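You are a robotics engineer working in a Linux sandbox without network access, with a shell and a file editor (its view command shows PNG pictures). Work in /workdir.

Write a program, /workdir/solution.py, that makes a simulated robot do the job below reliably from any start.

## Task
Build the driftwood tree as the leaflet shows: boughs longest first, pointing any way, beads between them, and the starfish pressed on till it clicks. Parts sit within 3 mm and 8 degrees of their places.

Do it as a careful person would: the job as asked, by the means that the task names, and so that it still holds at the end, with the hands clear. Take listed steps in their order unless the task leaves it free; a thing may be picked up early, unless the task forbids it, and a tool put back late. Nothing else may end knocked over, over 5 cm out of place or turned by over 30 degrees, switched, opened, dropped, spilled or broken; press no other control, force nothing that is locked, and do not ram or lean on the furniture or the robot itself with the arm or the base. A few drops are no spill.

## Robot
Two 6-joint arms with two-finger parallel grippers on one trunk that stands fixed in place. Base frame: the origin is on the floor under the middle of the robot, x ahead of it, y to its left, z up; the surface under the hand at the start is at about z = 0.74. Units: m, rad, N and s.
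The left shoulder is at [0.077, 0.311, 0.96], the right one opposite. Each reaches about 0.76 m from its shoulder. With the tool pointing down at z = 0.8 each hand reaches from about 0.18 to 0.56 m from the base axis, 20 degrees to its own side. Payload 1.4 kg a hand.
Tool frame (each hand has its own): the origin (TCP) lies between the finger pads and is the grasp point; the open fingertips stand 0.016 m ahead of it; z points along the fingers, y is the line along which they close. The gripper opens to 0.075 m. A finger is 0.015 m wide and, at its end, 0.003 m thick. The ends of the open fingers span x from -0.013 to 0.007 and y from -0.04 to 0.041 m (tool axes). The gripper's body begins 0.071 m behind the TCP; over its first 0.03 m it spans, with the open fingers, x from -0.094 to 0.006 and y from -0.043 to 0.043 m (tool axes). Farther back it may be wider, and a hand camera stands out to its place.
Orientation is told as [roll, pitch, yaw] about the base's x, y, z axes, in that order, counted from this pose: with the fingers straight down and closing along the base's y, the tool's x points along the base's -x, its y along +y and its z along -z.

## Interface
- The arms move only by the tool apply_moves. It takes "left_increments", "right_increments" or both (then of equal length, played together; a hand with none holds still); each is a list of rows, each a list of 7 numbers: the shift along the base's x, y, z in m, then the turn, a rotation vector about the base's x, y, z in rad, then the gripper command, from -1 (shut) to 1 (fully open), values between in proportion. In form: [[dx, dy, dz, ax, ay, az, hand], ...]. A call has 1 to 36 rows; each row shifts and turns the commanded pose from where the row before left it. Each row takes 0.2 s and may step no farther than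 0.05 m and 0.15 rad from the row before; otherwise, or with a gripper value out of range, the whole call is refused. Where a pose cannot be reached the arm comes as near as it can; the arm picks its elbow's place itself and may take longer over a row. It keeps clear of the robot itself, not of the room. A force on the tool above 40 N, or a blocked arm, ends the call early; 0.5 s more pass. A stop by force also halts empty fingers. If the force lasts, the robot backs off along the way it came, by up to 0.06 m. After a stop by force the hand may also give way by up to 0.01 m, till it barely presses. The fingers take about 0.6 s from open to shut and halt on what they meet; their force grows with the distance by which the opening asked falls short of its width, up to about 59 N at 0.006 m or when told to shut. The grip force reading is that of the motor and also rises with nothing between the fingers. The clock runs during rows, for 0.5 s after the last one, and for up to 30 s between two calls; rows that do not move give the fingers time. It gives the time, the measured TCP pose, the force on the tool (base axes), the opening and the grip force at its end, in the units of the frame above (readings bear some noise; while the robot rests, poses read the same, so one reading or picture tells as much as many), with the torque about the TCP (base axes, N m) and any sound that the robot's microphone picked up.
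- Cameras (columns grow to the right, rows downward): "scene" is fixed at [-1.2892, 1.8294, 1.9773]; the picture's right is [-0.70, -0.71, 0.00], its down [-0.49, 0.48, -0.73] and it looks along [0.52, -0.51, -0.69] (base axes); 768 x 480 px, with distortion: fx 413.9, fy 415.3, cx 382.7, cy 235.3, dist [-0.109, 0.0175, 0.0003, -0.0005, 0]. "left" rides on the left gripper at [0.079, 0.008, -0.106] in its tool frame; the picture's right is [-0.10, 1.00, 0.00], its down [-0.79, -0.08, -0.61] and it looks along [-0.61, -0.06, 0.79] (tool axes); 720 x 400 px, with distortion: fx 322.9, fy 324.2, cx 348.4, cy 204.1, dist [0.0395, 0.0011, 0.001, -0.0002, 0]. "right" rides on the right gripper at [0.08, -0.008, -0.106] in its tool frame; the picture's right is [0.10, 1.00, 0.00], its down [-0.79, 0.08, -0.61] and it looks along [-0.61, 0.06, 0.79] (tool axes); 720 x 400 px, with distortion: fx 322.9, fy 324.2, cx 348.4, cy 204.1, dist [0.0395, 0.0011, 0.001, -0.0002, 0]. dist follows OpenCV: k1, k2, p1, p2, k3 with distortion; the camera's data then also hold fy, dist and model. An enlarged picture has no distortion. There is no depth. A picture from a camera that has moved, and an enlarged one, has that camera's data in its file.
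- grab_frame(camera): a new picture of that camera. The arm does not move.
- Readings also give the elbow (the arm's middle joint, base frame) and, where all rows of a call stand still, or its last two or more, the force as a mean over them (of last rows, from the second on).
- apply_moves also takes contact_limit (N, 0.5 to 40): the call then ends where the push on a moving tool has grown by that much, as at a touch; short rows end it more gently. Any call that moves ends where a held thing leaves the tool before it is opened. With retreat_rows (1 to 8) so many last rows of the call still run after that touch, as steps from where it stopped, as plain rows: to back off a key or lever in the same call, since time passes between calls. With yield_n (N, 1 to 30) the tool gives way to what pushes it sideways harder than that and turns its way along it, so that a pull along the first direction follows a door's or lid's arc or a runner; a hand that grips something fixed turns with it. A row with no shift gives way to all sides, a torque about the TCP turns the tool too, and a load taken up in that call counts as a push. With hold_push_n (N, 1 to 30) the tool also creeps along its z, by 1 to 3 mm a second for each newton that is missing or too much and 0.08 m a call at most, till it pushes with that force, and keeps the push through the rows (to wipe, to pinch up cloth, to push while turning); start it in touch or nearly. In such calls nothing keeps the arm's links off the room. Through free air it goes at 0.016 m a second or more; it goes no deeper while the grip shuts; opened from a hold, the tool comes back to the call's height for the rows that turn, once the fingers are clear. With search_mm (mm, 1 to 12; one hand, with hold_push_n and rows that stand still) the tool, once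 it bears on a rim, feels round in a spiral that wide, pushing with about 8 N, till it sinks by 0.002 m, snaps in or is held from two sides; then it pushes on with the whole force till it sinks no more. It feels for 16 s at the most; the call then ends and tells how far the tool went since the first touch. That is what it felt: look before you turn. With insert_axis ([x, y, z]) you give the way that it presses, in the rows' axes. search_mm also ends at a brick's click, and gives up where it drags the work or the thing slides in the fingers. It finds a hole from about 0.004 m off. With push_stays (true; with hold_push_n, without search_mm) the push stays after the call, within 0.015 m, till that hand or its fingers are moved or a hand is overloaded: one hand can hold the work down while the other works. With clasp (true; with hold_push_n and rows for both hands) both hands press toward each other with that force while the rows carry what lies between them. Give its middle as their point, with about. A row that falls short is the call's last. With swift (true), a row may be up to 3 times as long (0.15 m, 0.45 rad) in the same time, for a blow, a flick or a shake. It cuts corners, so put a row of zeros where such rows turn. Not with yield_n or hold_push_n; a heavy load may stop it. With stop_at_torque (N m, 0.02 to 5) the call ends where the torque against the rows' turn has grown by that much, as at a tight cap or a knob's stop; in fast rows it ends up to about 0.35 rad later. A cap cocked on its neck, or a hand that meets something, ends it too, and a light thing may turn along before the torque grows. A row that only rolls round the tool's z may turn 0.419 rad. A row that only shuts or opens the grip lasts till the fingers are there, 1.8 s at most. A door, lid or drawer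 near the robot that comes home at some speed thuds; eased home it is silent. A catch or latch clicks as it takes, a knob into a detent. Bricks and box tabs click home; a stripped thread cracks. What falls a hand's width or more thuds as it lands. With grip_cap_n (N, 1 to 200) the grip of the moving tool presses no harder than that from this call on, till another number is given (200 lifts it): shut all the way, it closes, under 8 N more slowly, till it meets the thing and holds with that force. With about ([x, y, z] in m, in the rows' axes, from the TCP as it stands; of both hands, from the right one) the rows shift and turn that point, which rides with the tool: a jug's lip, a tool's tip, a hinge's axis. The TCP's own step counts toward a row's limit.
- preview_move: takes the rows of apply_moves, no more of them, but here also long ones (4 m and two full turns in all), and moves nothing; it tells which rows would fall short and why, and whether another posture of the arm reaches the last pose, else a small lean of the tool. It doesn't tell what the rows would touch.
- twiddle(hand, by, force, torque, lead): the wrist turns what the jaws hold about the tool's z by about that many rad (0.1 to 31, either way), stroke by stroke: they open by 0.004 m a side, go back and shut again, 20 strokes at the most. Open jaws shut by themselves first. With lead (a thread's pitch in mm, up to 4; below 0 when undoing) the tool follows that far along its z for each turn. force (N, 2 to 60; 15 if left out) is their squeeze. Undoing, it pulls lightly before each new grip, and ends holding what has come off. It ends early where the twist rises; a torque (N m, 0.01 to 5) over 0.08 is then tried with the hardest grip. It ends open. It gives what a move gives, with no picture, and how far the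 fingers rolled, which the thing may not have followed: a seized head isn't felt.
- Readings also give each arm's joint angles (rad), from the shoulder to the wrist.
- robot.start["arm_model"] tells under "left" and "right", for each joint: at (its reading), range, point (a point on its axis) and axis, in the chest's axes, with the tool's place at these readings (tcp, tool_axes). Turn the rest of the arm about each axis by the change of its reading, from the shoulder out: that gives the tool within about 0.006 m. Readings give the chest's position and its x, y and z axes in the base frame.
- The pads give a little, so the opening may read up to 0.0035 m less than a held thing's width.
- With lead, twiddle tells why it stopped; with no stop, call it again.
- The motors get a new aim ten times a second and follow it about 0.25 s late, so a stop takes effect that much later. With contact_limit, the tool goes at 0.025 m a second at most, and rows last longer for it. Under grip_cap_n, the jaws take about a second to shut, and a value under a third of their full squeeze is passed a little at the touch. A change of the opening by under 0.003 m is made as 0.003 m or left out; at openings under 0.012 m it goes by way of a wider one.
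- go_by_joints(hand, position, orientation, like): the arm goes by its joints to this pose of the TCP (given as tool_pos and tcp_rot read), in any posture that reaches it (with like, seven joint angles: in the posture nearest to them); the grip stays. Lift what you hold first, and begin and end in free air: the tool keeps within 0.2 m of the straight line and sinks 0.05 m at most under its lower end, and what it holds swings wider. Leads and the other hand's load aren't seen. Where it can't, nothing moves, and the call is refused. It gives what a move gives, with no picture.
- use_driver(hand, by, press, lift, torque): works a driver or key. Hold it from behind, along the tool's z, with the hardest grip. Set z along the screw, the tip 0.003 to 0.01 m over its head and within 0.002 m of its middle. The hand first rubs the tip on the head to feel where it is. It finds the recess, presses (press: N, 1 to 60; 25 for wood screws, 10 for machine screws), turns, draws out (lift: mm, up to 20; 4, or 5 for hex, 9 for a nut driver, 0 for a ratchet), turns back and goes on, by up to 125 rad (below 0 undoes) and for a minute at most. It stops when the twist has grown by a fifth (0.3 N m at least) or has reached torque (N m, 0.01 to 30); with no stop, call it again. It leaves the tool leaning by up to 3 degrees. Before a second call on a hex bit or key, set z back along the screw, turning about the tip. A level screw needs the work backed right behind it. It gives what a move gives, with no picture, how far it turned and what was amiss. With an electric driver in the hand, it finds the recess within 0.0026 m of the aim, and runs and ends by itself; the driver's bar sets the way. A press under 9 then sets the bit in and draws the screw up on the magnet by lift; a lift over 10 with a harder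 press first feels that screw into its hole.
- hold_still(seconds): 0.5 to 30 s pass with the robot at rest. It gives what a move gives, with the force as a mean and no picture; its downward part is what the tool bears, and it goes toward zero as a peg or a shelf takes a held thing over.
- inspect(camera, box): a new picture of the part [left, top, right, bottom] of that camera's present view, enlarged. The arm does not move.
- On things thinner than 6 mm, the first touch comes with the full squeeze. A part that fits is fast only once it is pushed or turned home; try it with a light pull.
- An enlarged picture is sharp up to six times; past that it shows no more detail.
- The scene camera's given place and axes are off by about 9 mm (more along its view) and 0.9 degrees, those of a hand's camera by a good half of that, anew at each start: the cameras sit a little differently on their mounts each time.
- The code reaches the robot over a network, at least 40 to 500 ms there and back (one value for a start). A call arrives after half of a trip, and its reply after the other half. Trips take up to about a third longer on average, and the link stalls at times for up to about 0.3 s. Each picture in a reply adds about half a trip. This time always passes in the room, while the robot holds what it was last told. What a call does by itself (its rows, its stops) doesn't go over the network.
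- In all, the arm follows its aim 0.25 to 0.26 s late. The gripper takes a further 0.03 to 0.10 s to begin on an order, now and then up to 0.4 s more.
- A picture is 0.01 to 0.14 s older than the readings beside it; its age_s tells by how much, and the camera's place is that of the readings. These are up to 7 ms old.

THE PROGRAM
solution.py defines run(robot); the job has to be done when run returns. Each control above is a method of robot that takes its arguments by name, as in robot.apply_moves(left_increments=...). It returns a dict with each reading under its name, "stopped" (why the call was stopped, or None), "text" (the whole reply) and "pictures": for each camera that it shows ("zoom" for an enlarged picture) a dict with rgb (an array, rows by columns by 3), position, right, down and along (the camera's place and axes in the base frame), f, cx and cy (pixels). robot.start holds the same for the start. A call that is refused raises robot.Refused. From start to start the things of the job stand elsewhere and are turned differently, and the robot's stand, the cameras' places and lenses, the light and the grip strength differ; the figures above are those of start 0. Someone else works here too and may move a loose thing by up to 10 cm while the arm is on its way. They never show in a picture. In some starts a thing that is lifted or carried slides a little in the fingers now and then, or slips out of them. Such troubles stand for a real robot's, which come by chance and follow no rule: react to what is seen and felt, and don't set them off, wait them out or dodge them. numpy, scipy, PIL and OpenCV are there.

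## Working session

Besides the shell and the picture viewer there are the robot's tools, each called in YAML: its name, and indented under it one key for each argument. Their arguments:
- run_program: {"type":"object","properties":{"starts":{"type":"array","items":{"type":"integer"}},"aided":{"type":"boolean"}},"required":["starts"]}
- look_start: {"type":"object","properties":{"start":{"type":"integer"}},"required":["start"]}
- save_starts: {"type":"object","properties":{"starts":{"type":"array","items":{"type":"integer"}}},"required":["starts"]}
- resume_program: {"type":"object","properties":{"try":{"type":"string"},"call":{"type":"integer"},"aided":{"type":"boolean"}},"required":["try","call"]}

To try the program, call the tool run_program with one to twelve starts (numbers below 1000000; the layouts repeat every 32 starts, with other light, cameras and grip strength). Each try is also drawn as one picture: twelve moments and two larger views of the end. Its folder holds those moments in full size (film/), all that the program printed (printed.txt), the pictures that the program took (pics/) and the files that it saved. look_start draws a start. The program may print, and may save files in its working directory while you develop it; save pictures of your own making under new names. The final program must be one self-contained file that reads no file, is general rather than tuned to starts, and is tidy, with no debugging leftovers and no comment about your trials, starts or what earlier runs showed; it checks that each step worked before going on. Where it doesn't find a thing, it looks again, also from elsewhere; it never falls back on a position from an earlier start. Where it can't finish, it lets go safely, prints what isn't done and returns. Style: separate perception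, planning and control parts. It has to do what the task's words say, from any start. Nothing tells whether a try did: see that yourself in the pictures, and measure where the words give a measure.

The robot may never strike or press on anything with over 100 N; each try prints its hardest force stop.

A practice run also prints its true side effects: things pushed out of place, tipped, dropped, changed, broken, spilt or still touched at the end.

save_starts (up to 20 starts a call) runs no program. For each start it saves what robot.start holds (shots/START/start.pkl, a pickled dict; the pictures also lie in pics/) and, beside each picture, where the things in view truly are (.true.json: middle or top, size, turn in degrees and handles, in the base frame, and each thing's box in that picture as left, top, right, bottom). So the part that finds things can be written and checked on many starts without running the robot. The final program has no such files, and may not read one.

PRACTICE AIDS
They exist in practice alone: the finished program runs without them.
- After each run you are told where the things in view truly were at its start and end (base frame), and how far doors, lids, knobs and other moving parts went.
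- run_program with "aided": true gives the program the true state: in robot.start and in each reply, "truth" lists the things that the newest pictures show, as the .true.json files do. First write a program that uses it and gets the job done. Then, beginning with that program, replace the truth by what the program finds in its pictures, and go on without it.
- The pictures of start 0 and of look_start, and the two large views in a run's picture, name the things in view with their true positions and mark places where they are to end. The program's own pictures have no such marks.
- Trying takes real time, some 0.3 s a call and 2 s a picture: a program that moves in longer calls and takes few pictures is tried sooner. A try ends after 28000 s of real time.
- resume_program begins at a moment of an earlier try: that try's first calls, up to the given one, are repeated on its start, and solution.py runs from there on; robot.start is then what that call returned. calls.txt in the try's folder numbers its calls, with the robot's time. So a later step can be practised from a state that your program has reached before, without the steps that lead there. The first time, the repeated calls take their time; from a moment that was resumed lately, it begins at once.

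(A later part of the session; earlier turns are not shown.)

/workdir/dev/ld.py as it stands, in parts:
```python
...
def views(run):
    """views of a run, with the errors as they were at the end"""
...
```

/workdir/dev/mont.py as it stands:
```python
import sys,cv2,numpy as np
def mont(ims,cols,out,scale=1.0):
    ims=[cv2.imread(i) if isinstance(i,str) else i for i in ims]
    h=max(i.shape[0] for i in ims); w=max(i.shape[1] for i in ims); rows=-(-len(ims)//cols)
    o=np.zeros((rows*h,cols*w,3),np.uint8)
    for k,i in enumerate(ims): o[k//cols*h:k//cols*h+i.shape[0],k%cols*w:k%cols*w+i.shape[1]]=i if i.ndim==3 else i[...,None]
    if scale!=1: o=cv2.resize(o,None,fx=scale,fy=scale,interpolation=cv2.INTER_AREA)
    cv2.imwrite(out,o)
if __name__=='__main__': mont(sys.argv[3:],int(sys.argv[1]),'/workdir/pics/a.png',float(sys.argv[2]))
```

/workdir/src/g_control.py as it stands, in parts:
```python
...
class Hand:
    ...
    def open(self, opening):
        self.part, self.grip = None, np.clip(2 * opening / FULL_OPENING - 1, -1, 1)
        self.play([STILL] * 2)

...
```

```bash
cd /workdir; cat src/e_plan.py src/b_wstar.py; cat dev/log.py dev/build.sh dev/s.sh dev/e17.py dev/e16.py dev/fake.py; W=230 dev/s.sh 028_start0
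```

```text
# ======================================================================================
# Planning: what is in the way, and ways round it
# ======================================================================================

def gaps(balls, blocks):
    """For each block, its smallest gap to these balls (x, y, z, radius)."""
    blocks = np.asarray(blocks)
    start, span = blocks[:, :2], blocks[:, 2:4] - blocks[:, :2]
    offsets = balls[:, None, :2] - start
    share = np.clip((offsets * span).sum(2) / np.maximum((span * span).sum(1), 1e-9), 0, 1)
    sideways = np.linalg.norm(offsets - share[..., None] * span, axis=2) - blocks[:, 4]
    upright = np.maximum(blocks[:, 5] - balls[:, 2:3], balls[:, 2:3] - blocks[:, 6])
    outside = np.hypot(np.maximum(sideways, 0), np.maximum(upright, 0))
    return np.min(outside + np.minimum(np.maximum(sideways, upright), 0) - balls[:, 3:], 0)


def clearance(balls, blocks):
    return gaps(balls, blocks).min()


def shrunk(blocks, by):
    return np.asarray(blocks) + [0, 0, 0, 0, -by, by, -by]


@functools.lru_cache(maxsize=None)
def finger_balls(opening):
    """Balls that fill the two fingers, in the tool's frame."""
    rows = []
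    for depth in (0.002, 0.006, 0.012, 0.02, 0.03, 0.043, 0.058, 0.075):
        radius, z = 0.0015 + 0.16 * depth, FINGERTIP[2] - depth
        for y in (opening / 2 + radius, -opening / 2 - radius):
            rows.append(row_of_balls([0.006 - radius, y, z], [-0.005 - 0.8 * depth + radius, y, z], radius, 0.002 + 1.5 * radius))
    return np.vstack(rows)


BODY_BALLS = np.vstack([row_of_balls([x, -0.05, -0.087], [x, 0.05, -0.087], 0.016, 0.014) for x in (-0.079, -0.056, -0.032, -0.009)]
                       + [row_of_balls([-0.09, -0.04, -0.075], [-0.09, 0.04, -0.075], 0.004, 0.007),
                          row_of_balls([-0.044, 0, -0.12], [-0.044, 0, -0.17], 0.042, 0.03),
                          row_of_balls([0.0, 0, -0.135], [0.06, 0, -0.135], 0.02, 0.02)])


class Shape:
    """An arm with its hand and what that holds, as balls."""

    def __init__(self, arm, opening=FULL_OPENING, load=()):
        self.arm = arm
        self.fingers = finger_balls(round(opening, 3))
        self.body = np.vstack([BODY_BALLS, [*(arm.mount @ np.array([0, 0, -0.01])), 0.024]])
        self.whole = np.vstack([self.fingers, self.body, *load])

    def at(self, pose, balls=None):
        balls = self.whole if balls is None else balls
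        placed = np.column_stack([pose @ balls[:, :3], balls[:, 3]])
        joints = self.arm.joints_at(pose)
        if joints is None or balls is self.fingers:
            return placed
        elbow, wrist = self.arm.chain(joints)[1][2:4]
        return np.vstack([placed, row_of_balls(elbow, wrist, 0.04, 0.04)])

    def blocks(self, pose, margin=0.0):
        coarse = np.vstack([self.whole[self.whole[:, 3] > 0.008], self.fingers[:8]])
        return [block(ball, ball, ball[3] + margin, ball[2] - ball[3] - margin, ball[2] + ball[3] + margin)
                for ball in self.at(pose, coarse)]


def joint_way(arm, start, goal, step=0.02):
    """Poses from `start` to `goal` along a straight line in joint angles, which keeps within their limits."""
    first, last = arm.joints_at(start), arm.joints_at(goal)
    if first is None or last is None:
        return start.way_to(goal, step, 0.1)
    for count in itertools.count(len(start.way_to(goal, step, 3 * step))):
        way = [arm.chain(first + (last - first) * k)[0] for k in np.arange(count + 1) / count]
        if all(len(a.way_to(b, step * 1.1, step * 3.3)) == 1 for a, b in zip(way, way[1:])):
            return way[1:-1] + [goal]


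def rest_pose(side):
    sense = 1 if side == "left" else -1
    return Pose(np.array([0.27, sense * 0.38, 1.03]), tool_axes(sense * 5 * DEG, 18 * DEG))


def detours(arm, pose):
    """Poses that an arm might pass on its way from or to this one."""
    back = unit((arm.shoulder - pose.p) * [1, 1, 0])
    poses = [pose.shifted(UP * rise + back * retreat)
             for rise, retreat in ((0.05, 0), (0.02, 0.07), (0.12, 0.02), (0.08, 0.12), (max(1.06 - pose.p[2], 0.03), 0.1))]
    return [pose for pose in poses if arm.slack(pose) > 2 * DEG]


def plan_route(shape, start, goal, blocks, margin=0.02):
    """Legs that lead from `start` to `goal` clear of the blocks; None if there are none."""
    arm = shape.arm
    margins = np.minimum(np.min([gaps(shape.at(pose), blocks) for pose in (start, goal)], 0) - 0.004, margin)

    @functools.lru_cache(maxsize=None)
    def free(i, j):
        return all(np.all(gaps(shape.at(pose), blocks) > margins) for pose in joint_way(arm, stops[i], stops[j]))

    leaving, arriving = detours(arm, start), detours(arm, goal)
    stops = [start, goal, rest_pose(arm.side)] + leaving + arriving
    first, last = [[]] + [[3 + k] for k in range(len(leaving))], [[]] + [[3 + len(leaving) + k] for k in range(len(arriving))]
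    routes = [[0, *a, *b, *c, 1] for a in first for b in ([], [2]) for c in last]
    routes.sort(key=lambda route: sum(np.linalg.norm(stops[i].p - stops[j].p) + 0.05 for i, j in zip(route, route[1:])))
    for route in routes:
        legs = list(zip(route, route[1:]))
        if all(free(*leg) for leg in legs):
            return [joint_way(arm, stops[i], stops[j]) for i, j in legs]
    return None


def viewpoint(arm, target, heading, elevation, distance, blocks):
    """A pose within reach and clear of the blocks whose camera sees `target` as nearly as may be this way."""
    shape = Shape(arm)
    changes = itertools.product((0, -1, 1, -2, 2, -3, 3, -4, 4), (0, -1, 1, -2, 2, -3, -4, -5), (0, 1, 2, 3, 4))
    for swing, rise, back in sorted(changes, key=lambda change: np.linalg.norm(change)):
        steepness = abs(elevation) + rise * 6 * DEG
        pose = arm.aimed(target, heading + swing * 9 * DEG, np.copysign(steepness, elevation), distance + back * 0.03)
        if steepness > 15 * DEG and arm.slack(pose) > 4 * DEG and clearance(shape.at(pose), blocks) > 0.025:
            return pose
    return None


STAR_SHOWN = 0.48  # the least score of a fit that is to be trusted


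def star_outline(count):
    """Points along the star's ten edges and on its tips, in the plane (y, z), with their outward normals."""
    points, normals = [], []
    for angle in np.arange(5) * 72 * DEG:
        out, across = np.array([np.sin(angle), np.cos(angle)]), np.array([np.cos(angle), -np.sin(angle)])
        for sense in (1, -1):
            notch = STAR_NOTCH * (out * np.cos(36 * DEG) + sense * across * np.sin(36 * DEG))
            end = out * (STAR_RADIUS - 0.003) + sense * across * STAR_TIP_WIDTH / 2
            along = unit(end - notch)
            points += [notch + (end - notch) * share for share in (np.arange(count) + 0.7) / count]
            normals += [sense * np.array([along[1], -along[0]])] * count
        points.append(out * STAR_RADIUS)
        normals.append(out)
    return np.array(points), np.array(normals)


def star_hints(view, centre, half):
    """Places and turns at which the edges in this view run like those of a lying star, the likeliest first."""
    sheet = Sheet.flat(view, np.array([*centre[:2], BOARD_Z + 0.006]), half, 0.001)
    tones = blurred(sheet.tones, 1.0)
    doubled = sum((along + 1j * across) ** 2 for along, across in map(np.gradient, (tones.mean(2), tones[..., 0] - tones[..., 2])))
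    doubled = (doubled / (abs(doubled) + 0.012 ** 2) * sheet.well_seen(0.003))
    facing = [cv2.dilate(blurred((doubled * np.exp(-2j * angle)).real.clip(0).astype(np.float32) ** 3, 1.0), np.ones((4, 4)))[::2, ::2]
              for angle in np.arange(20) * 9 * DEG]
    points, normals = (values[:, 0] + 1j * values[:, 1] for values in star_outline(3))
    scores = []
    for spin in np.exp(1j * np.arange(8) * 9 * DEG):
        scores.append(np.mean([np.roll(facing[round(np.angle(normal) / (9 * DEG)) % 20], (-round(point.real / 0.002), -round(point.imag / 0.002)), (0, 1))
                               for point, normal in zip(points * spin, normals * spin)], 0))
    best = blurred(np.max(scores, 0), 0.7)
    best -= 0.6 * cv2.blur(np.mean(facing, 0), (30, 30))
    found = np.argwhere((best == ndimage.maximum_filter(best, 21)) & (best > 0.2))
    hints = [(best[i, j], sheet.place(2 * i, 2 * j), np.pi / 2 + 9 * DEG * np.argmax([score[i, j] for score in scores])) for i, j in found]
    return sorted(hints, key=lambda hint: -hint[0])


def lying_star(place, heading, dip=8 * DEG):
    """The pose of a star that lies with its top pointing along `heading`."""
    top = level(heading) * np.cos(dip) - UP * np.sin(dip)
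    across = level(heading - np.pi / 2)
    return Pose(place, np.column_stack([np.cross(across, top), across, top]))


class StarFit:
    """Judges poses of the starfish by how well its edges fall on edges in some views."""

    def __init__(self, views, hidden=lambda view: view.own_hand()):
        self.views = views
        self.images = [np.dstack([blurred(view.tones(), 0.6), ~view.covered(hidden(view))]).astype(np.float32) for view in views]
        points, normals = star_outline(5)
        bare = (abs(points[:, 0]) > SOCKET_RADIUS + 0.002) | (points[:, 1] > -0.008)
        self.points, self.normals = np.insert(points[bare], 0, 0, 1), np.insert(normals[bare], 0, 0, 1)

    def _edges(self, eye):
        """The edges seen from `eye`, all in the star's frame: points, the normals across them, and weights."""
        face = np.array([np.sign(eye[0]) * STAR_THICKNESS / 2, 0, 0])
        wall = self.normals @ unit(eye) > 0.15
        toward = unit(eye * [1, 1, 0])
        aside = np.cross(UP, toward)
        flanks = [(sense * aside * SOCKET_RADIUS + UP * z, sense * aside) for sense in (1, -1)
                  for z in np.linspace(SOCKET_MOUTH + 0.002, SOCKET_SHOULDER - 0.006, 5)]
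        ring = [toward * np.cos(angle) + aside * np.sin(angle) for angle in np.arange(-5, 6) * 15 * DEG]
        if eye[2] < SOCKET_MOUTH - 0.1 * np.linalg.norm(eye):
            mouth = [(-ray * (SOCKET_RADIUS - 0.0007) + UP * SOCKET_MOUTH, -ray - UP) for ray in ring]
            mouth += [(sense * ray * ROD_RADIUS + UP * SOCKET_MOUTH, ray) for ray in ring[1::2] for sense in (1, -1)]
        else:
            mouth = [(ray * (SOCKET_RADIUS - 0.0007) + UP * SOCKET_MOUTH, ray - UP) for ray in ring]
        socket = np.array(flanks + mouth)
        points = np.vstack([self.points + face, (self.points - face)[wall], socket[:, 0]])
        normals = np.vstack([self.normals, self.normals[wall], unit(socket[:, 1])])
        return points, normals, np.r_[np.where(wall, 0.6, 1), np.full(wall.sum(), 0.6), np.ones(len(socket))]

    def scores(self, pose, changes, spread):
        """For each change (a shift, then a turn) of `pose`: the share of the edges that show within `spread`."""
        axes = Rotation.from_rotvec(changes[:, 3:]).as_matrix() @ pose.R
        total, weight = 0.0, 0.0
        for view, image in zip(self.views, self.images):
            points, normals, weights = self._edges(pose.local(view.camera.p))
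            sides = np.vstack([points - normals * spread, points + normals * spread])
            pixels = view.project(sides @ axes.transpose(0, 2, 1) + (pose.p + changes[:, None, :3])).astype(np.float32)
            inner, outer = np.split(cv2.remap(image, pixels, None, cv2.INTER_LINEAR), 2, axis=1)
            step, seen = (inner - outer)[..., :3], np.minimum(inner[..., 3], outer[..., 3]) > 0.99
            contrast = np.hypot(step.mean(2), step[..., 0] - step[..., 2])
            total = total + np.where(seen, contrast / (contrast + 0.12), 0.3) @ weights
            weight += weights.sum()
        return total / weight

    def refine(self, pose, shift, angle, spreads):
        """The best pose about `shift` and `angle` from this one, by ever closer random trials, and its score."""
        random, covariance = np.random.default_rng(0), np.diag(np.repeat([shift, angle], 3) ** 2)
        for spread in spreads:
            changes = random.multivariate_normal(np.zeros(6), covariance, 250)
            best = changes[np.argsort(-self.scores(pose, changes, spread))[:25]]
            mean = best.mean(0)
            pose, covariance = Pose(pose.p + mean[:3], turn(mean[3:]) @ pose.R), 0.3 * covariance + 0.7 * best.T @ best / len(best)
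        return pose, self.scores(pose, np.zeros((1, 6)), 0.0008)[0]

    def settle(self, pose):
        return self.refine(pose, 0.002, 5 * DEG, np.geomspace(0.0015, 0.0005, 14))

    def from_hint(self, place, heading):
        """Tries the socket in each of the five notches."""
        first = [self.refine(lying_star(place, heading + k * 72 * DEG), 0.003, 10 * DEG, np.geomspace(0.0025, 0.001, 10))
                 for k in range(5)]
        pose = max(first, key=lambda fit: fit[1])[0]
        turned = [Pose(pose.p, pose.R @ turn([k * 72 * DEG, 0, 0])) for k in range(5)]
        return max(map(self.settle, turned), key=lambda fit: fit[1])


def find_star(views, centre=WORK_MIDDLE, half=WORK_HALF):
    """The pose of the starfish where it lies, or None."""
    hints = sorted((hint for view in views for hint in star_hints(view, centre, half)[:2]), key=lambda hint: -hint[0])
    tried = []
    for score, place, heading in hints:
        if score > 0.27 and len(tried) < 3 and all(np.linalg.norm(place - other) > 0.02 for other in tried):
            tried.append(place)
            clear = [view for view in views if Sheet.flat(view, place, (0.04, 0.04), 0.005).seen.mean() > 0.85]
            pose, fit = StarFit(sorted(clear, key=lambda view: view.grain(place))[:3]).from_hint(place, heading) if clear else (None, 0)
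            if fit > STAR_SHOWN:
                return pose
    return None


# ---- development tail ----
import pickle, sys, time, traceback
np.set_printoptions(linewidth=220, suppress=True, precision=4)
_V = []; _LOG = open('log.txt', 'w'); _N = [0]; _T0 = time.process_time()
def L(*a): print('[%d]' % _N[0], *a, file=_LOG, flush=True)
def _who(k=2):
    f = sys._getframe(k); o = []
    while f and len(o) < 5:
        if f.f_code.co_name not in ('<listcomp>', '<genexpr>', '<lambda>'): o.append(f.f_code.co_name)
        f = f.f_back
    return o
class _Rec:
    def __init__(s, r): s.r = r; s.start = r.start; s.Refused = r.Refused; s.last = None
    def __getattr__(s, n):
        def f(**kw):
            r = getattr(s.r, n)(**kw); _N[0] += 1; s.last = r
            if n == 'apply_moves':
                k = 'left' if 'left_increments' in kw else 'right'; rows = np.array(kw[k + '_increments'])
                odd = [l[:170] for l in r['text'].split('\n') if not l.startswith(('stops so far', 'clock', 'left_', 'right_', 'chest', 'left joints', 'right joints', 'truth')) and l.strip()]
                L(' mv', k[0], len(rows), '/'.join(w for w in _who() if w not in ('play', 'follow', 'move'))[:40], 'd', (rows[:, :3].sum(0) * 1e3).round(1), 'p', r[k + '_tool_pos'], 'F', r[k + '_contact_force'], 'w', r[k + '_gripper_width'], r[k + '_gripper_force'], *odd)
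            return r
        return f
_look = Hand.look
def _lk(self, points=None):
    v = _look(self, points); r = self.robot.last; v.n = len(_V)
    _V.append(dict(side=self.side, who=_who(), call=_N[0], pic={a: b for a, b in r['pictures']['zoom'].items() if a != 'rgb'}, joints=v.joints, opening=v.opening, errors=self.arm.errors.copy(), arm=self.arm, truth=r.get('truth'), points=points))
    L(' pic', v.n, self.side[0], '/'.join(_who()[:3]))
    return v
Hand.look = _lk
import types
_m = types.ModuleType('sol'); sys.modules['sol'] = _m
for _k, _v in list(globals().items()):
    if isinstance(_v, type) and _v.__module__ == Pose.__module__ and _v is not Pose: _v.__module__ = 'sol'; setattr(_m, _k, _v)
Pose.__module__ = 'sol'; _m.Pose = Pose
class _P(pickle.Pickler):
    def persistent_id(s, o): return 'robot' if isinstance(o, _Rec) else None
def save(b):
    with open('state_%d.pkl' % _N[0], 'wb') as f: _P(f).dump(b)
    L('saved', _N[0])
def load(robot, path):
    u = pickle.Unpickler(open(path, 'rb')); u.persistent_load = lambda k: robot
    _N[0] = int(path.rsplit('_', 1)[1][:-4]); b = u.load(); robot.last = robot.start
    return b
def inventory(b):
    L('tip', b.bench.tip)
    for p in b.bench.parts: L('  ', p.kind, p.pose.p, '%.0f' % (bearing(p.pose.R[:, 0]) / DEG), 'floor %.4f' % p.floor, len(p.marks), '%.3f' % p.length, (np.array(p.reaches) * 2e3).round())
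_run = globals().get('run')
def run(robot):
    rec = _Rec(robot); extra = {}
    try: (globals().get('dev_run') or _run)(rec)
    except Exception: L(traceback.format_exc()); print(traceback.format_exc()[-700:])
    st = dict(robot.start); st['pictures'] = {k: {a: (b if a != 'rgb' else np.zeros(b.shape[:2] + (0,))) for a, b in v.items()} for k, v in st.get('pictures', {}).items()}
    pickle.dump(dict(start=st, views=_V), open('log.pkl', 'wb')); L('cpu', time.process_time() - _T0)
def tr():
    T = _V[-1]['truth'] or []
    L('   truth', *[(t['name'].split()[-1], t['centre'], t['yaw'], t['tilt']) for t in T if t['centre'][2] > 0.765 and (t['centre'][2] >= max(u['centre'][2] for u in T if 'stand' not in u['name']) or 'stand' in t['name'] and t['tilt'])])
#!/bin/bash
# build.sh [dev files...]: src + dev files -> solution.py; without dev files the lines marked DEV are left out
cd /workdir
if [ $# -eq 0 ]; then cat src/*.py | grep -v '# DEV$' > solution.py; else cat src/*.py "$@" > solution.py; fi
python3 -m py_compile solution.py && wc -l solution.py
#!/bin/bash
# s.sh RUN [from call] [to call]: the log without moves and pictures, but with stops and sounds
awk -v a=${2:-0} -v b=${3:-99999} '{n=substr($1,2)+0; if ($1 !~ /^\[/ || (n>=a && n<=b)) print}' /workdir/runs/$1/log.txt | grep -v " pic " | awk '!/ mv / || /stopped|heard|left the/' | cut -c1-${W:-210}

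def dev_run(robot):
    b=load(robot,'/workdir/runs/023_start0/state_66.pkl'); fake_tree(b); bench=b.bench; rnd=np.random.default_rng(1); arms=b.crew.arms
    for k in range(12):
        ROLL[0]=(1,.5,0)[k%3]
        try:
            b.recover(); part=bench.wanted()[0]; b.scout.examine(part); blocks=bench.blocks(part)
            opts=[o for o in itertools.islice((o for o in grasp_options(arms,part,bench) if can_reach(o[0],part,part.pose,o[1],blocks)),8)]
            arm,grasp=opts[0] if k%2==0 else opts[rnd.integers(len(opts))]
            L('== try',k,'spare',ROLL[0],arm.side,pose_s(part.pose),part.floor,'| grasp',pose_s(grasp)); st()
            hand=b.crew.hand_of(arm); b.take(hand,part,grasp); L('held',pose_s(hand.held),hand.opening); hand.look(corners(hand.pose@hand.held.p,[.035]*3)); st()
            places=[l for l in itertools.islice(resting_places(part,bench,blocks),40) if can_lay(arm,part,grasp,l,blocks)]
            b.lay_down(hand,places[rnd.integers(len(places))].pose)
        except Setback as e: L('SETBACK',e)

def dev_run(robot):
    b=load(robot,'/workdir/runs/025_start0/state_147.pkl'); bench=b.bench; hand=b.crew.hands[0]; w=hand.other
    for h in b.crew.hands: h._note(robot.start)
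    meeting=b.line_up(hand,hand.pose.R); st(); L('held',pose_s(hand.held))
    def peek(): w.look(corners(bench.tip+UP*.02,[.05]*3)); L('   tcp',((hand.pose.p-bench.tip)*1e3).round(1),'rot',(turn_between(meeting.R,hand.pose.R)/DEG).round(1)); st()
    hand.move(meeting.shifted(-UP*.019),pace=GENTLE/2); peek()
    hd=facing(hand.pose); hand.open(.054); peek()
    hand.move(hand.pose.shifted(-level(hd)*.025)); hand.open(.026)
    on=Pose.placing(np.array([.006,0,-.015]),bench.tip+UP*(.037-.0147+.012),tool_axes(hd,90*DEG)); meeting=on
    hand.follow([on.shifted(UP*.012-level(hd)*.06)],[on.shifted(UP*.012)]); hand.arrive(on.shifted(UP*.012),np.array([.001,.001,.005]),2); peek()
    hand.move(on.shifted(-UP*.004)); peek()
    anchor=hand.reading; f=0
    for g in (3,6,8,10):
        ok=hand.bear_down(anchor,f,g); f=g; L('push',g); peek()
        if not ok or 'click' in hand.reply['text']: break
    else:
        aims=[hand.arm.chain(hand.joints+hand.arm.lag_under(hand.joints,-UP*force))[0] for force in (10,20)]
        step=np.r_[aims[1].p-aims[0].p,turn_between(aims[0].R,aims[1].R)]
        ok=hand.play([step/3]*3+[STILL]*2); L(hand.reply['text'][:400]); f=20; peek()
    if ok: hand.bear_down(anchor,f,0); peek()
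    hand.move(hand.pose.shifted(UP*.03)); peek()

def fake_tree(b):
    for k in range(15):
        p=Part(ORDER[k],None,length=BOUGH_LENGTHS[k//2] if k%2==0 else .03); p.pose=Pose(b.bench.rod(b.bench.seat+p.height),turn(UP*(-.4+.8*(k%3==0)))); b.bench.tree.append(p)
def st():
    for t in _V[-1]['truth'] or []:
        if 'star' in t['name'] or 'stand' in t['name']: L('   truth',t['name'][:5],t['centre'],t['yaw'],t['tilt'])
def pose_s(p): return '%s z%s x%s'%(p.p.round(4),p.R[:,2].round(3),p.R[:,0].round(2))
[72] == try 0 spare 1 left [ 0.4236 -0.0128  0.7557] z[-0.941  0.182 -0.285] x[-0.27  0.12  0.96] 0.748 | grasp [ 0.008  -0.0005 -0.008 ] z[-0.998  0.065  0.   ] x[0. 0. 1.]
[72]    truth starf [0.43, -0.014, 0.756] -100.0 105
[76]   refit 0.60 miss 1.4
[78]   refit 0.60 miss 1.1
[84] held [0.0103 0.     0.009 ] z[ 1.     0.001 -0.006] x[-0.01  0.07 -1.  ] 0.038
[85]    truth starf [0.422, -0.011, 0.805] -92.0 95
[96] == try 1 spare 0.5 left [0.3192 0.0748 0.7469] z[ 0.752  0.6   -0.273] x[0.22 0.16 0.96] 0.74 | grasp [ 0.009  -0.0001 -0.008 ] z[-1.     0.006  0.   ] x[0. 0. 1.]
[96]    truth starf [0.32, 0.075, 0.748] 130.0 104
[96]    truth stone [0.508, 0.145, 0.862] -90.0 0
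[99]   refit 0.64 miss 3.5
[101]   refit 0.62 miss 1.6
[108] held [ 0.0083 -0.      0.0108] z[ 1.    -0.003 -0.005] x[-0.    0.01 -1.  ] 0.0384
[109]    truth starf [0.316, 0.077, 0.8] 126.0 98
[109]    truth stone [0.508, 0.145, 0.862] -90.0 0
[120] == try 2 spare 0 left [0.3137 0.0094 0.7492] z[ 0.893  0.395 -0.218] x[0.14 0.21 0.97] 0.74 | grasp [ 0.0094  0.     -0.012 ] z[-1.  0.  0.] x[ 0.  0. -1.]
[120]    truth starf [0.316, 0.007, 0.748] 117.0 104
[120]    truth stone [0.508, 0.145, 0.862] -90.0 0
[123]   refit 0.65 miss 1.6
[125]   refit 0.62 miss 0.6
[132] held [-0.0144  0.      0.0112] z[-1.    -0.003 -0.015] x[ 0.01 -0.   -1.  ] 0.0396
[133]    truth starf [0.315, 0.012, 0.796] 114.0 104
[144] == try 3 spare 1 left [0.3509 0.0741 0.7489] z[ 0.447 -0.869 -0.211] x[-0.08 -0.27  0.96] 0.74 | grasp [ 0.0069 -0.0013 -0.012 ] z[-0.981  0.192  0.   ] x[ 0.  0. -1.]
[144]    truth starf [0.353, 0.075, 0.748] 26.0 104
[144]    truth stone [0.508, 0.145, 0.862] -90.0 0
[147]   refit 0.63 miss 0.5
[149]   refit 0.63 miss 1.7
[155] held [-0.014  -0.      0.0096] z[-1.    -0.001 -0.009] x[ 0.01 -0.19 -0.98] 0.04
[156]    truth starf [0.35, 0.076, 0.794] 22.0 105
[156]    truth stone [0.508, 0.145, 0.862] -90.0 0
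[159]  mv l 8 lay_down/dev_run d [  0.7  -0.9 -16.6] p [0.3024, 0.0684, 0.7622] F [0.4, 0.5, 0.9] w 0.04 16.4 stopped in row 7 (left hand): the force on the tool changed by as much as was asked; the commanded pose now lies on the 
[167] == try 4 spare 0.5 left [0.3165 0.0727 0.7489] z[ 0.977 -0.015 -0.214] x[ 0.21 -0.19  0.96] 0.74 | grasp [ 0.0087 -0.0008 -0.012 ] z[-0.996  0.089  0.   ] x[ 0.  0. -1.]
[167]    truth starf [0.318, 0.072, 0.748] 87.0 104
[167]    truth stone [0.508, 0.145, 0.862] -90.0 0
[170]   refit 0.65 miss 1.5
[172]   refit 0.64 miss 1.4
[178] held [-0.0129  0.      0.0108] z[-1.    -0.002 -0.003] x[ 0.  -0.1 -1. ] 0.04
[179]    truth starf [0.317, 0.077, 0.795] 85.0 105
[179]    truth stone [0.508, 0.145, 0.862] -90.0 0
[190] == try 5 spare 0 left [0.3186 0.2146 0.748 ] z[ 0.85   0.481 -0.214] x[ 0.27 -0.05  0.96] 0.74 | grasp [ 0.0106  0.     -0.0169] z[-0.914  0.     0.407] x[-0.41  0.   -0.91]
[190]    truth starf [0.32, 0.214, 0.748] 118.0 104
[190]    truth stone [0.508, 0.145, 0.862] -90.0 0
[193]   refit 0.61 miss 1.4
[195]   refit 0.63 miss 0.3
[202] held [-0.0091  0.      0.0173] z[-0.911 -0.002  0.413] x[-0.41 -0.02 -0.91] 0.0382
[203]    truth starf [0.315, 0.215, 0.799] 118.0 105
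[203]    truth stone [0.508, 0.145, 0.862] -90.0 0
[214] == try 6 spare 1 left [0.3162 0.2138 0.7481] z[ 0.977  0.049 -0.21 ] x[ 0.22 -0.17  0.96] 0.74 | grasp [ 0.0065 -0.0012 -0.013 ] z[-0.974  0.178  0.139] x[-0.14  0.03 -0.99]
[214]    truth starf [0.317, 0.214, 0.748] 91.0 104
[214]    truth stone [0.508, 0.145, 0.862] -90.0 0
[217]   refit 0.64 miss 1.0
[219]   refit 0.63 miss 1.2
[226]  mv l 14 take/dev_run d [ 0.1  0.4 60.8] p [0.3042, 0.2123, 0.7981] F [-0.5, 0.4, 1.1] w 0.0251 0.0 stopped in row 10 (left hand): the held thing left the tool; the commanded pose is now the measured one
[226] held [-0.0133  0.      0.0097] z[-0.991  0.003  0.135] x[-0.13 -0.18 -0.97] 0.0251
[227]    truth starf [0.312, 0.215, 0.748] 101.0 104
[227]    truth stone [0.508, 0.145, 0.862] -90.0 0
[228] SETBACK the star has slipped out of the left hand
[266] == try 7 spare 0.5 left [0.311  0.216  0.7483] z[ 0.951  0.23  -0.208] x[ 0.24 -0.14  0.96] 0.74 | grasp [ 0.0086 -0.0008 -0.016 ] z[-0.91   0.085  0.407] x[-0.4   0.04 -0.91]
[266]    truth starf [0.312, 0.215, 0.748] 101.0 104
[266]    truth stone [0.508, 0.145, 0.862] -90.0 0
[269]   refit 0.62 miss 0.7
[271]   refit 0.65 miss 0.7
[277] held [-0.0088  0.      0.0148] z[-0.915  0.006  0.404] x[-0.4  -0.11 -0.91] 0.0384
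[278]    truth starf [0.308, 0.216, 0.8] 101.0 105
[278]    truth stone [0.508, 0.145, 0.862] -90.0 0
[289] == try 8 spare 0 left [0.3532 0.2846 0.748 ] z[ 0.854 -0.477 -0.208] x[ 0.08 -0.28  0.96] 0.74 | grasp [ 0.0126  0.     -0.012 ] z[-1.  0.  0.] x[ 0.  0. -1.]
[289]    truth starf [0.354, 0.287, 0.748] 60.0 104
[289]    truth stone [0.508, 0.145, 0.862] -90.0 0
[292]   refit 0.65 miss 0.6
[294]   refit 0.63 miss 1.6
[301] held [-0.0124  0.      0.0136] z[-1.     0.003 -0.001] x[ 0.  0. -1.] 0.0384
[302]    truth starf [0.35, 0.288, 0.797] 63.0 105
[302]    truth stone [0.508, 0.145, 0.862] -90.0 0
[316] == try 9 spare 1 right [ 0.3132 -0.0636  0.7499] z[ 0.975  0.023 -0.221] x[0.22 0.09 0.97] 0.74 | grasp [ 0.0073  0.0006 -0.01  ] z[-0.958 -0.079 -0.276] x[ 0.27  0.02 -0.96]
[316]    truth starf [0.316, -0.065, 0.748] 94.0 104
[319]   refit 0.67 miss 0.8
[321]   refit 0.64 miss 1.3
[327] held [-0.0138 -0.      0.0065] z[-0.959  0.002 -0.283] x[ 0.28  0.08 -0.96] 0.0416
[328]    truth starf [0.316, -0.065, 0.795] 92.0 105
[328]    truth stone [0.508, 0.145, 0.862] -90.0 0
[339] == try 10 spare 0.5 left [ 0.3156 -0.0642  0.7499] z[ 0.973 -0.009 -0.232] x[ 0.23 -0.15  0.96] 0.74 | grasp [ 0.0071 -0.0005 -0.012 ] z[-0.997  0.073  0.   ] x[ 0.  0. -1.]
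[339]    truth starf [0.319, -0.064, 0.748] 90.0 104
[343]   refit 0.65 miss 2.3
[345]   refit 0.65 miss 2.2
[351] held [-0.0138  0.      0.0087] z[-1.     0.004 -0.005] x[ 0.   -0.08 -1.  ] 0.0403
[352]    truth starf [0.322, -0.061, 0.797] 83.0 104
[363] == try 11 spare 0 left [0.3158 0.0722 0.7485] z[ 0.822 -0.531 -0.207] x[ 0.07 -0.27  0.96] 0.74 | grasp [ 0.0105  0.     -0.0169] z[-0.914  0.     0.407] x[-0.41  0.   -0.91]
[363]    truth starf [0.317, 0.073, 0.748] 55.0 104
[363]    truth stone [0.508, 0.145, 0.862] -90.0 0
[366]   refit 0.66 miss 0.9
[368]   refit 0.67 miss 0.9
[374] held [-0.0079  0.      0.0175] z[-0.909  0.007  0.417] x[-0.42 -0.01 -0.91] 0.0382
[375]    truth starf [0.311, 0.077, 0.796] 57.0 107
[375]    truth stone [0.508, 0.145, 0.862] -90.0 0
[380] cpu 26.058831594
```

```bash
cd /workdir; cat dev/ld.py dev/v.py dev/t26.py; cat src/b_vheld.py; python3 - <<'E'
import pickle,sys
sys.path.insert(0,'dev')
exec(open('dev/ld.py').read())
V=views('028_start0')
print([i for i,v in enumerate(V) if v.who[0]=='dev_run'] if hasattr(V[0],'who') else type(V[0]))
E
```

```text
import pickle,glob,sys,os
sys.path.insert(0,'/workdir/dev')
for _f in sorted(glob.glob('/workdir/src/*.py')): exec(compile(open(_f).read(),_f,'exec'))
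from mont import mont
np.set_printoptions(linewidth=200,suppress=True,precision=4)
STARTS=[0,2,3,4,5,6,9,11,14,16,17,19]
def load(s):
    run=f'/workdir/runs/009_start{s}'; d=pickle.load(open(run+'/log.pkl','rb')); files=sorted(glob.glob(run+'/pics/*zoom.png'))
    arms={k:Arm(d['start'],k) for k in SIDES}; V=[]
    for f,v in zip(files,d['views']):
        w=View(dict(v['pic'],rgb=cv2.imread(f)[...,::-1].copy()),arms[v['side']],v['joints'],v['opening']); w.tag=v['tag']; w.side=v['side']; w.truth=v['truth']; w.box=v['box']; w.other=v['other']; V.append(w)
    return d,arms,V
def bgr(v): return np.ascontiguousarray(v.rgb[...,::-1])
def loadgt(s):
    d,arms,V=load(s); G=pickle.load(open('/workdir/dev/gtcal.pkl','rb'))
    for k in SIDES: arms[k].errors=np.r_[G[s,k],np.zeros(len(arms[k].errors)-12)]
    for v in V: v.update()
    return d,arms,V
def runload(run,final=True):
    run=run if '/' in run else '/workdir/runs/'+run
    d=pickle.load(open(run+'/log.pkl','rb')); files=sorted(glob.glob(run+'/pics/*zoom.png'),key=lambda f:int(os.path.basename(f).split('_')[0]))[-len(d['views']):]
    arms={k:Arm(d['start'],k) for k in SIDES}; V=[]
    for v in d['views']:
        if final and len(v['errors'])==len(Arm.ERROR_SPREAD): arms[v['side']].errors=v['errors'].copy()
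    for i,(f,v) in enumerate(zip(files,d['views'])):
        w=View(dict(v['pic'],rgb=cv2.imread(f)[...,::-1].copy()),arms[v['side']],v['joints'],v['opening']); w.n=i
        for k in('who','side','truth','call','points'): setattr(w,k,v[k])
        V.append(w)
    return d,arms,V
def dot(im,p,c=(0,0,255),r=3,t=None):
    q=tuple(int(round(x)) for x in np.clip(p,-1e4,1e4)); cv2.circle(im,q,r,c,1)
    if t: cv2.putText(im,str(t),(q[0]+6,q[1]-4),0,.45,c,1)

import types
_m = types.ModuleType('sol'); sys.modules['sol'] = _m
for _k, _v in list(globals().items()):
    if isinstance(_v, type): setattr(_m, _k, _v)
def views(run):
    """views of a run, with the errors as they were at the end"""
    run=run if '/' in run else '/workdir/runs/'+run
    d=pickle.load(open(run+'/log.pkl','rb')); files=sorted(glob.glob(run+'/pics/*zoom.png'),key=lambda f:int(os.path.basename(f).split('_')[0]))[-len(d['views']):]; V=[]
    for i,(f,v) in enumerate(zip(files,d['views'])):
        w=View(dict(v['pic'],rgb=cv2.imread(f)[...,::-1].copy()),v['arm'],v['joints'],v['opening']); w.n=i
        for k in v:
            if k not in ('pic','arm','joints','opening'): setattr(w,k,v[k])
        V.append(w)
    return V
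def state(path):
    u = pickle.Unpickler(open(path if path[0]=='/' else '/workdir/runs/'+path, 'rb')); u.persistent_load = lambda k: None
    return u.load()
exec(open('/workdir/dev/ld.py').read())
V=views(sys.argv[1]); cols=int(sys.argv[2]); sc=float(sys.argv[3]); I=eval(sys.argv[4]) if len(sys.argv)>4 else range(len(V)); ims=[]
for i in I:
    im=bgr(V[i]).copy()
    for p,c in getattr(V[i],'dots',[]): dot(im,p,c,4)
    cv2.putText(im,'%d %s %s'%(i,V[i].side[0],V[i].who[0]),(5,20),0,.7,(0,0,255),2); ims.append(im)
mont(ims,cols,'/workdir/pics/a.png',sc)
exec(open('/workdir/dev/ld.py').read())
def draw(v,pose,c=(0,0,255)):
    im=bgr(v).copy(); f=StarFit([v]); pts=f._edges(pose.local(v.camera.p))[0]
    for p in v.project(pose@pts): dot(im,p,c,1)
    return im
if __name__=='__main__':
  ims=[]
  for run in ('024_start0','025_start0'):
    V=views(run)
    for k,v in enumerate(V):
        if v.who[0]=='dev_run' and v.opening<.05:
            t=[t for t in v.truth if 'star' in t['name']][0]; sense=-1 if (run=='024_start0' or k<7) else 1
            axes=np.array([[0, 0, -1], [0, -sense, 0], [-sense, 0, 0.0]]); g=Pose.placing(np.array([-0.002,0,.011]),np.array([0,0,-.01]),axes); p0=v.tool@g.inverse()
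            f=StarFit([v]); R=[]
            for a in (-24,0,24):
                h=g.inverse(); piv=np.array([0,0,.011]); T=turn([0,a*DEG,0]); h=Pose(piv+T@(h.p-piv),T@h.R)
                R.append(f.settle(f.refine(v.tool@h,.003,10*DEG,np.geomspace(.0025,.001,10))[0]))
            p,sc=max(R,key=lambda r:r[1]); z=p.R[:,2]
            print(run,k,'%.3f'%v.opening,[round(r[1],2) for r in R],'tilt %.0f yaw %.0f'%(np.arccos(z[2])/DEG,wrap(bearing(z)+np.pi/2)/DEG),t['tilt'],t['yaw'],(v.tool.inverse()@p).p)
            ims.append(cv2.resize(draw(v,p)[60:330,220:480],None,fx=1.5,fy=1.5))
  mont(ims,5,'/workdir/pics/a.png',.75)


def facing_sheet(view, centre, half, step):
    """An upright patch of a view, square to the line of sight."""
    sight = unit(centre - view.camera.p)
    right = unit(np.cross(sight, UP))
    return Sheet(view, centre, np.cross(sight, right), right, half, step, hidden=[])


def mean_over(image, area):
    return cv2.filter2D(image, -1, (area / area.sum()).astype(np.float32), borderType=cv2.BORDER_REPLICATE)


def best_pixel(view, sheet, response, reach, threshold):
    """Where a response is highest within `reach` of the sheet's middle; None if it stays under the threshold."""
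    response = response * (np.hypot(*np.meshgrid(sheet.v, sheet.u)) < reach)
    'L' in globals() and L('    score %.2f / %.2f' % (response.max(), threshold))  # DEV
    if response.max() < threshold:
        return None
    return view.project(sheet.place(*np.unravel_index(response.argmax(), response.shape)))


def find_rod_tip(view, guess, reach, shaft):
    """The pixel of the rod's tip near `guess`, by the outline of its cone and of so much of its shaft; or None."""
    sheet = facing_sheet(view, guess, (reach + shaft + ROD_CONE, reach + 0.005), 0.0002)
    squash = np.sqrt(1 - unit(guess - view.camera.p)[2] ** 2)
    along, across = np.gradient(blurred(sheet.tones, 0.9), axis=(0, 1))
    count = round((shaft + ROD_CONE) * squash / sheet.step)
    down, right = np.mgrid[-count:count + 1, -25:26] * sheet.step
    down /= squash
    width = np.interp(down, [0, ROD_CONE], [ROD_FLAT, ROD_RADIUS])
    sides = []
    for sense in (1, -1):
        parts = []
        for low, high, slope in ((0.0, ROD_CONE, (ROD_RADIUS - ROD_FLAT) / ROD_CONE), (ROD_CONE, np.inf, 0.0)):
            change = across - sense * slope * along
            strength = np.hypot(change.mean(2), 1.5 * (change[..., 0] - change[..., 2]))
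            strength /= strength + 0.04
            on, beside = (mean_over(strength, (down >= low) & (down < high) & (abs(sense * right - width - gap) < 0.00015)) for gap in (0, 0.0012))
            parts.append(on - beside)
        beyond = mean_over(strength, (down < 0.001) & (down > -0.003) & (abs(sense * right - ROD_RADIUS) < 0.00015))
        sides.append((parts[0] + parts[1]) / 2 - 0.3 * beyond)
    return best_pixel(view, sheet, 0.6 * np.minimum(*sides) + 0.2 * sum(sides), reach, 0.3)


def find_slanted_hole(view, guess, reach):
    """The pixel of a hole near `guess` that is seen at a low angle: a dark oval in an even face; or None."""
    sheet = facing_sheet(view, guess, (reach + 0.005, reach + 0.007), 0.0002)
    tones = np.dstack([sheet.tones.max(2), np.ptp(sheet.tones, axis=2)])  # brightness and colourfulness
    down, right = np.mgrid[-20:21, -30:31] * sheet.step
    steepness = abs(unit(view.camera.p - guess)[2])
    response = np.zeros(sheet.seen.shape)
    for squash, slant in itertools.product(np.maximum(steepness + np.array([-0.08, 0.0, 0.1]), 0.08), (-0.1, 0.0, 0.1)):
        high = down - slant * right
        core, inner, near, far = (np.hypot(right / (HOLE_RADIUS + gap), high / max(HOLE_RADIUS * squash + gap, 1e-4)) < 1 for gap in (-0.001, -0.0002, 0.0002, 0.0009))
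        sectors = np.arctan2(high / squash, right) // (60 * DEG) % 6
        rim = np.array([mean_over(tones, far & ~near & (sectors == k)) for k in range(6)])
        pit = np.array([mean_over(tones[..., 0], inner & ~core & (sectors == k)) for k in range(6)])
        response = np.maximum(response, (rim[..., 0] - pit).min(0) - np.ptp(rim, axis=0) @ [0.3, 0.5])
    return best_pixel(view, sheet, response, reach, 0.11)


def solve_offset(measures):
    """The offset that fits these measures, each a direction and the distance along it; None if they are too few or disagree."""
    directions, distances = np.array([each[0] for each in measures]).reshape(-1, 3), np.array([each[1] for each in measures])
    if np.linalg.eigvalsh(directions.T @ directions)[0] < 0.2:
        return None
    offset = np.linalg.lstsq(directions, distances, rcond=None)[0]
    return offset if np.linalg.norm(directions @ offset - distances) < 0.0015 else None
[5, 11, 17, 23, 29, 35, 41, 61, 67, 73, 79, 85]
```

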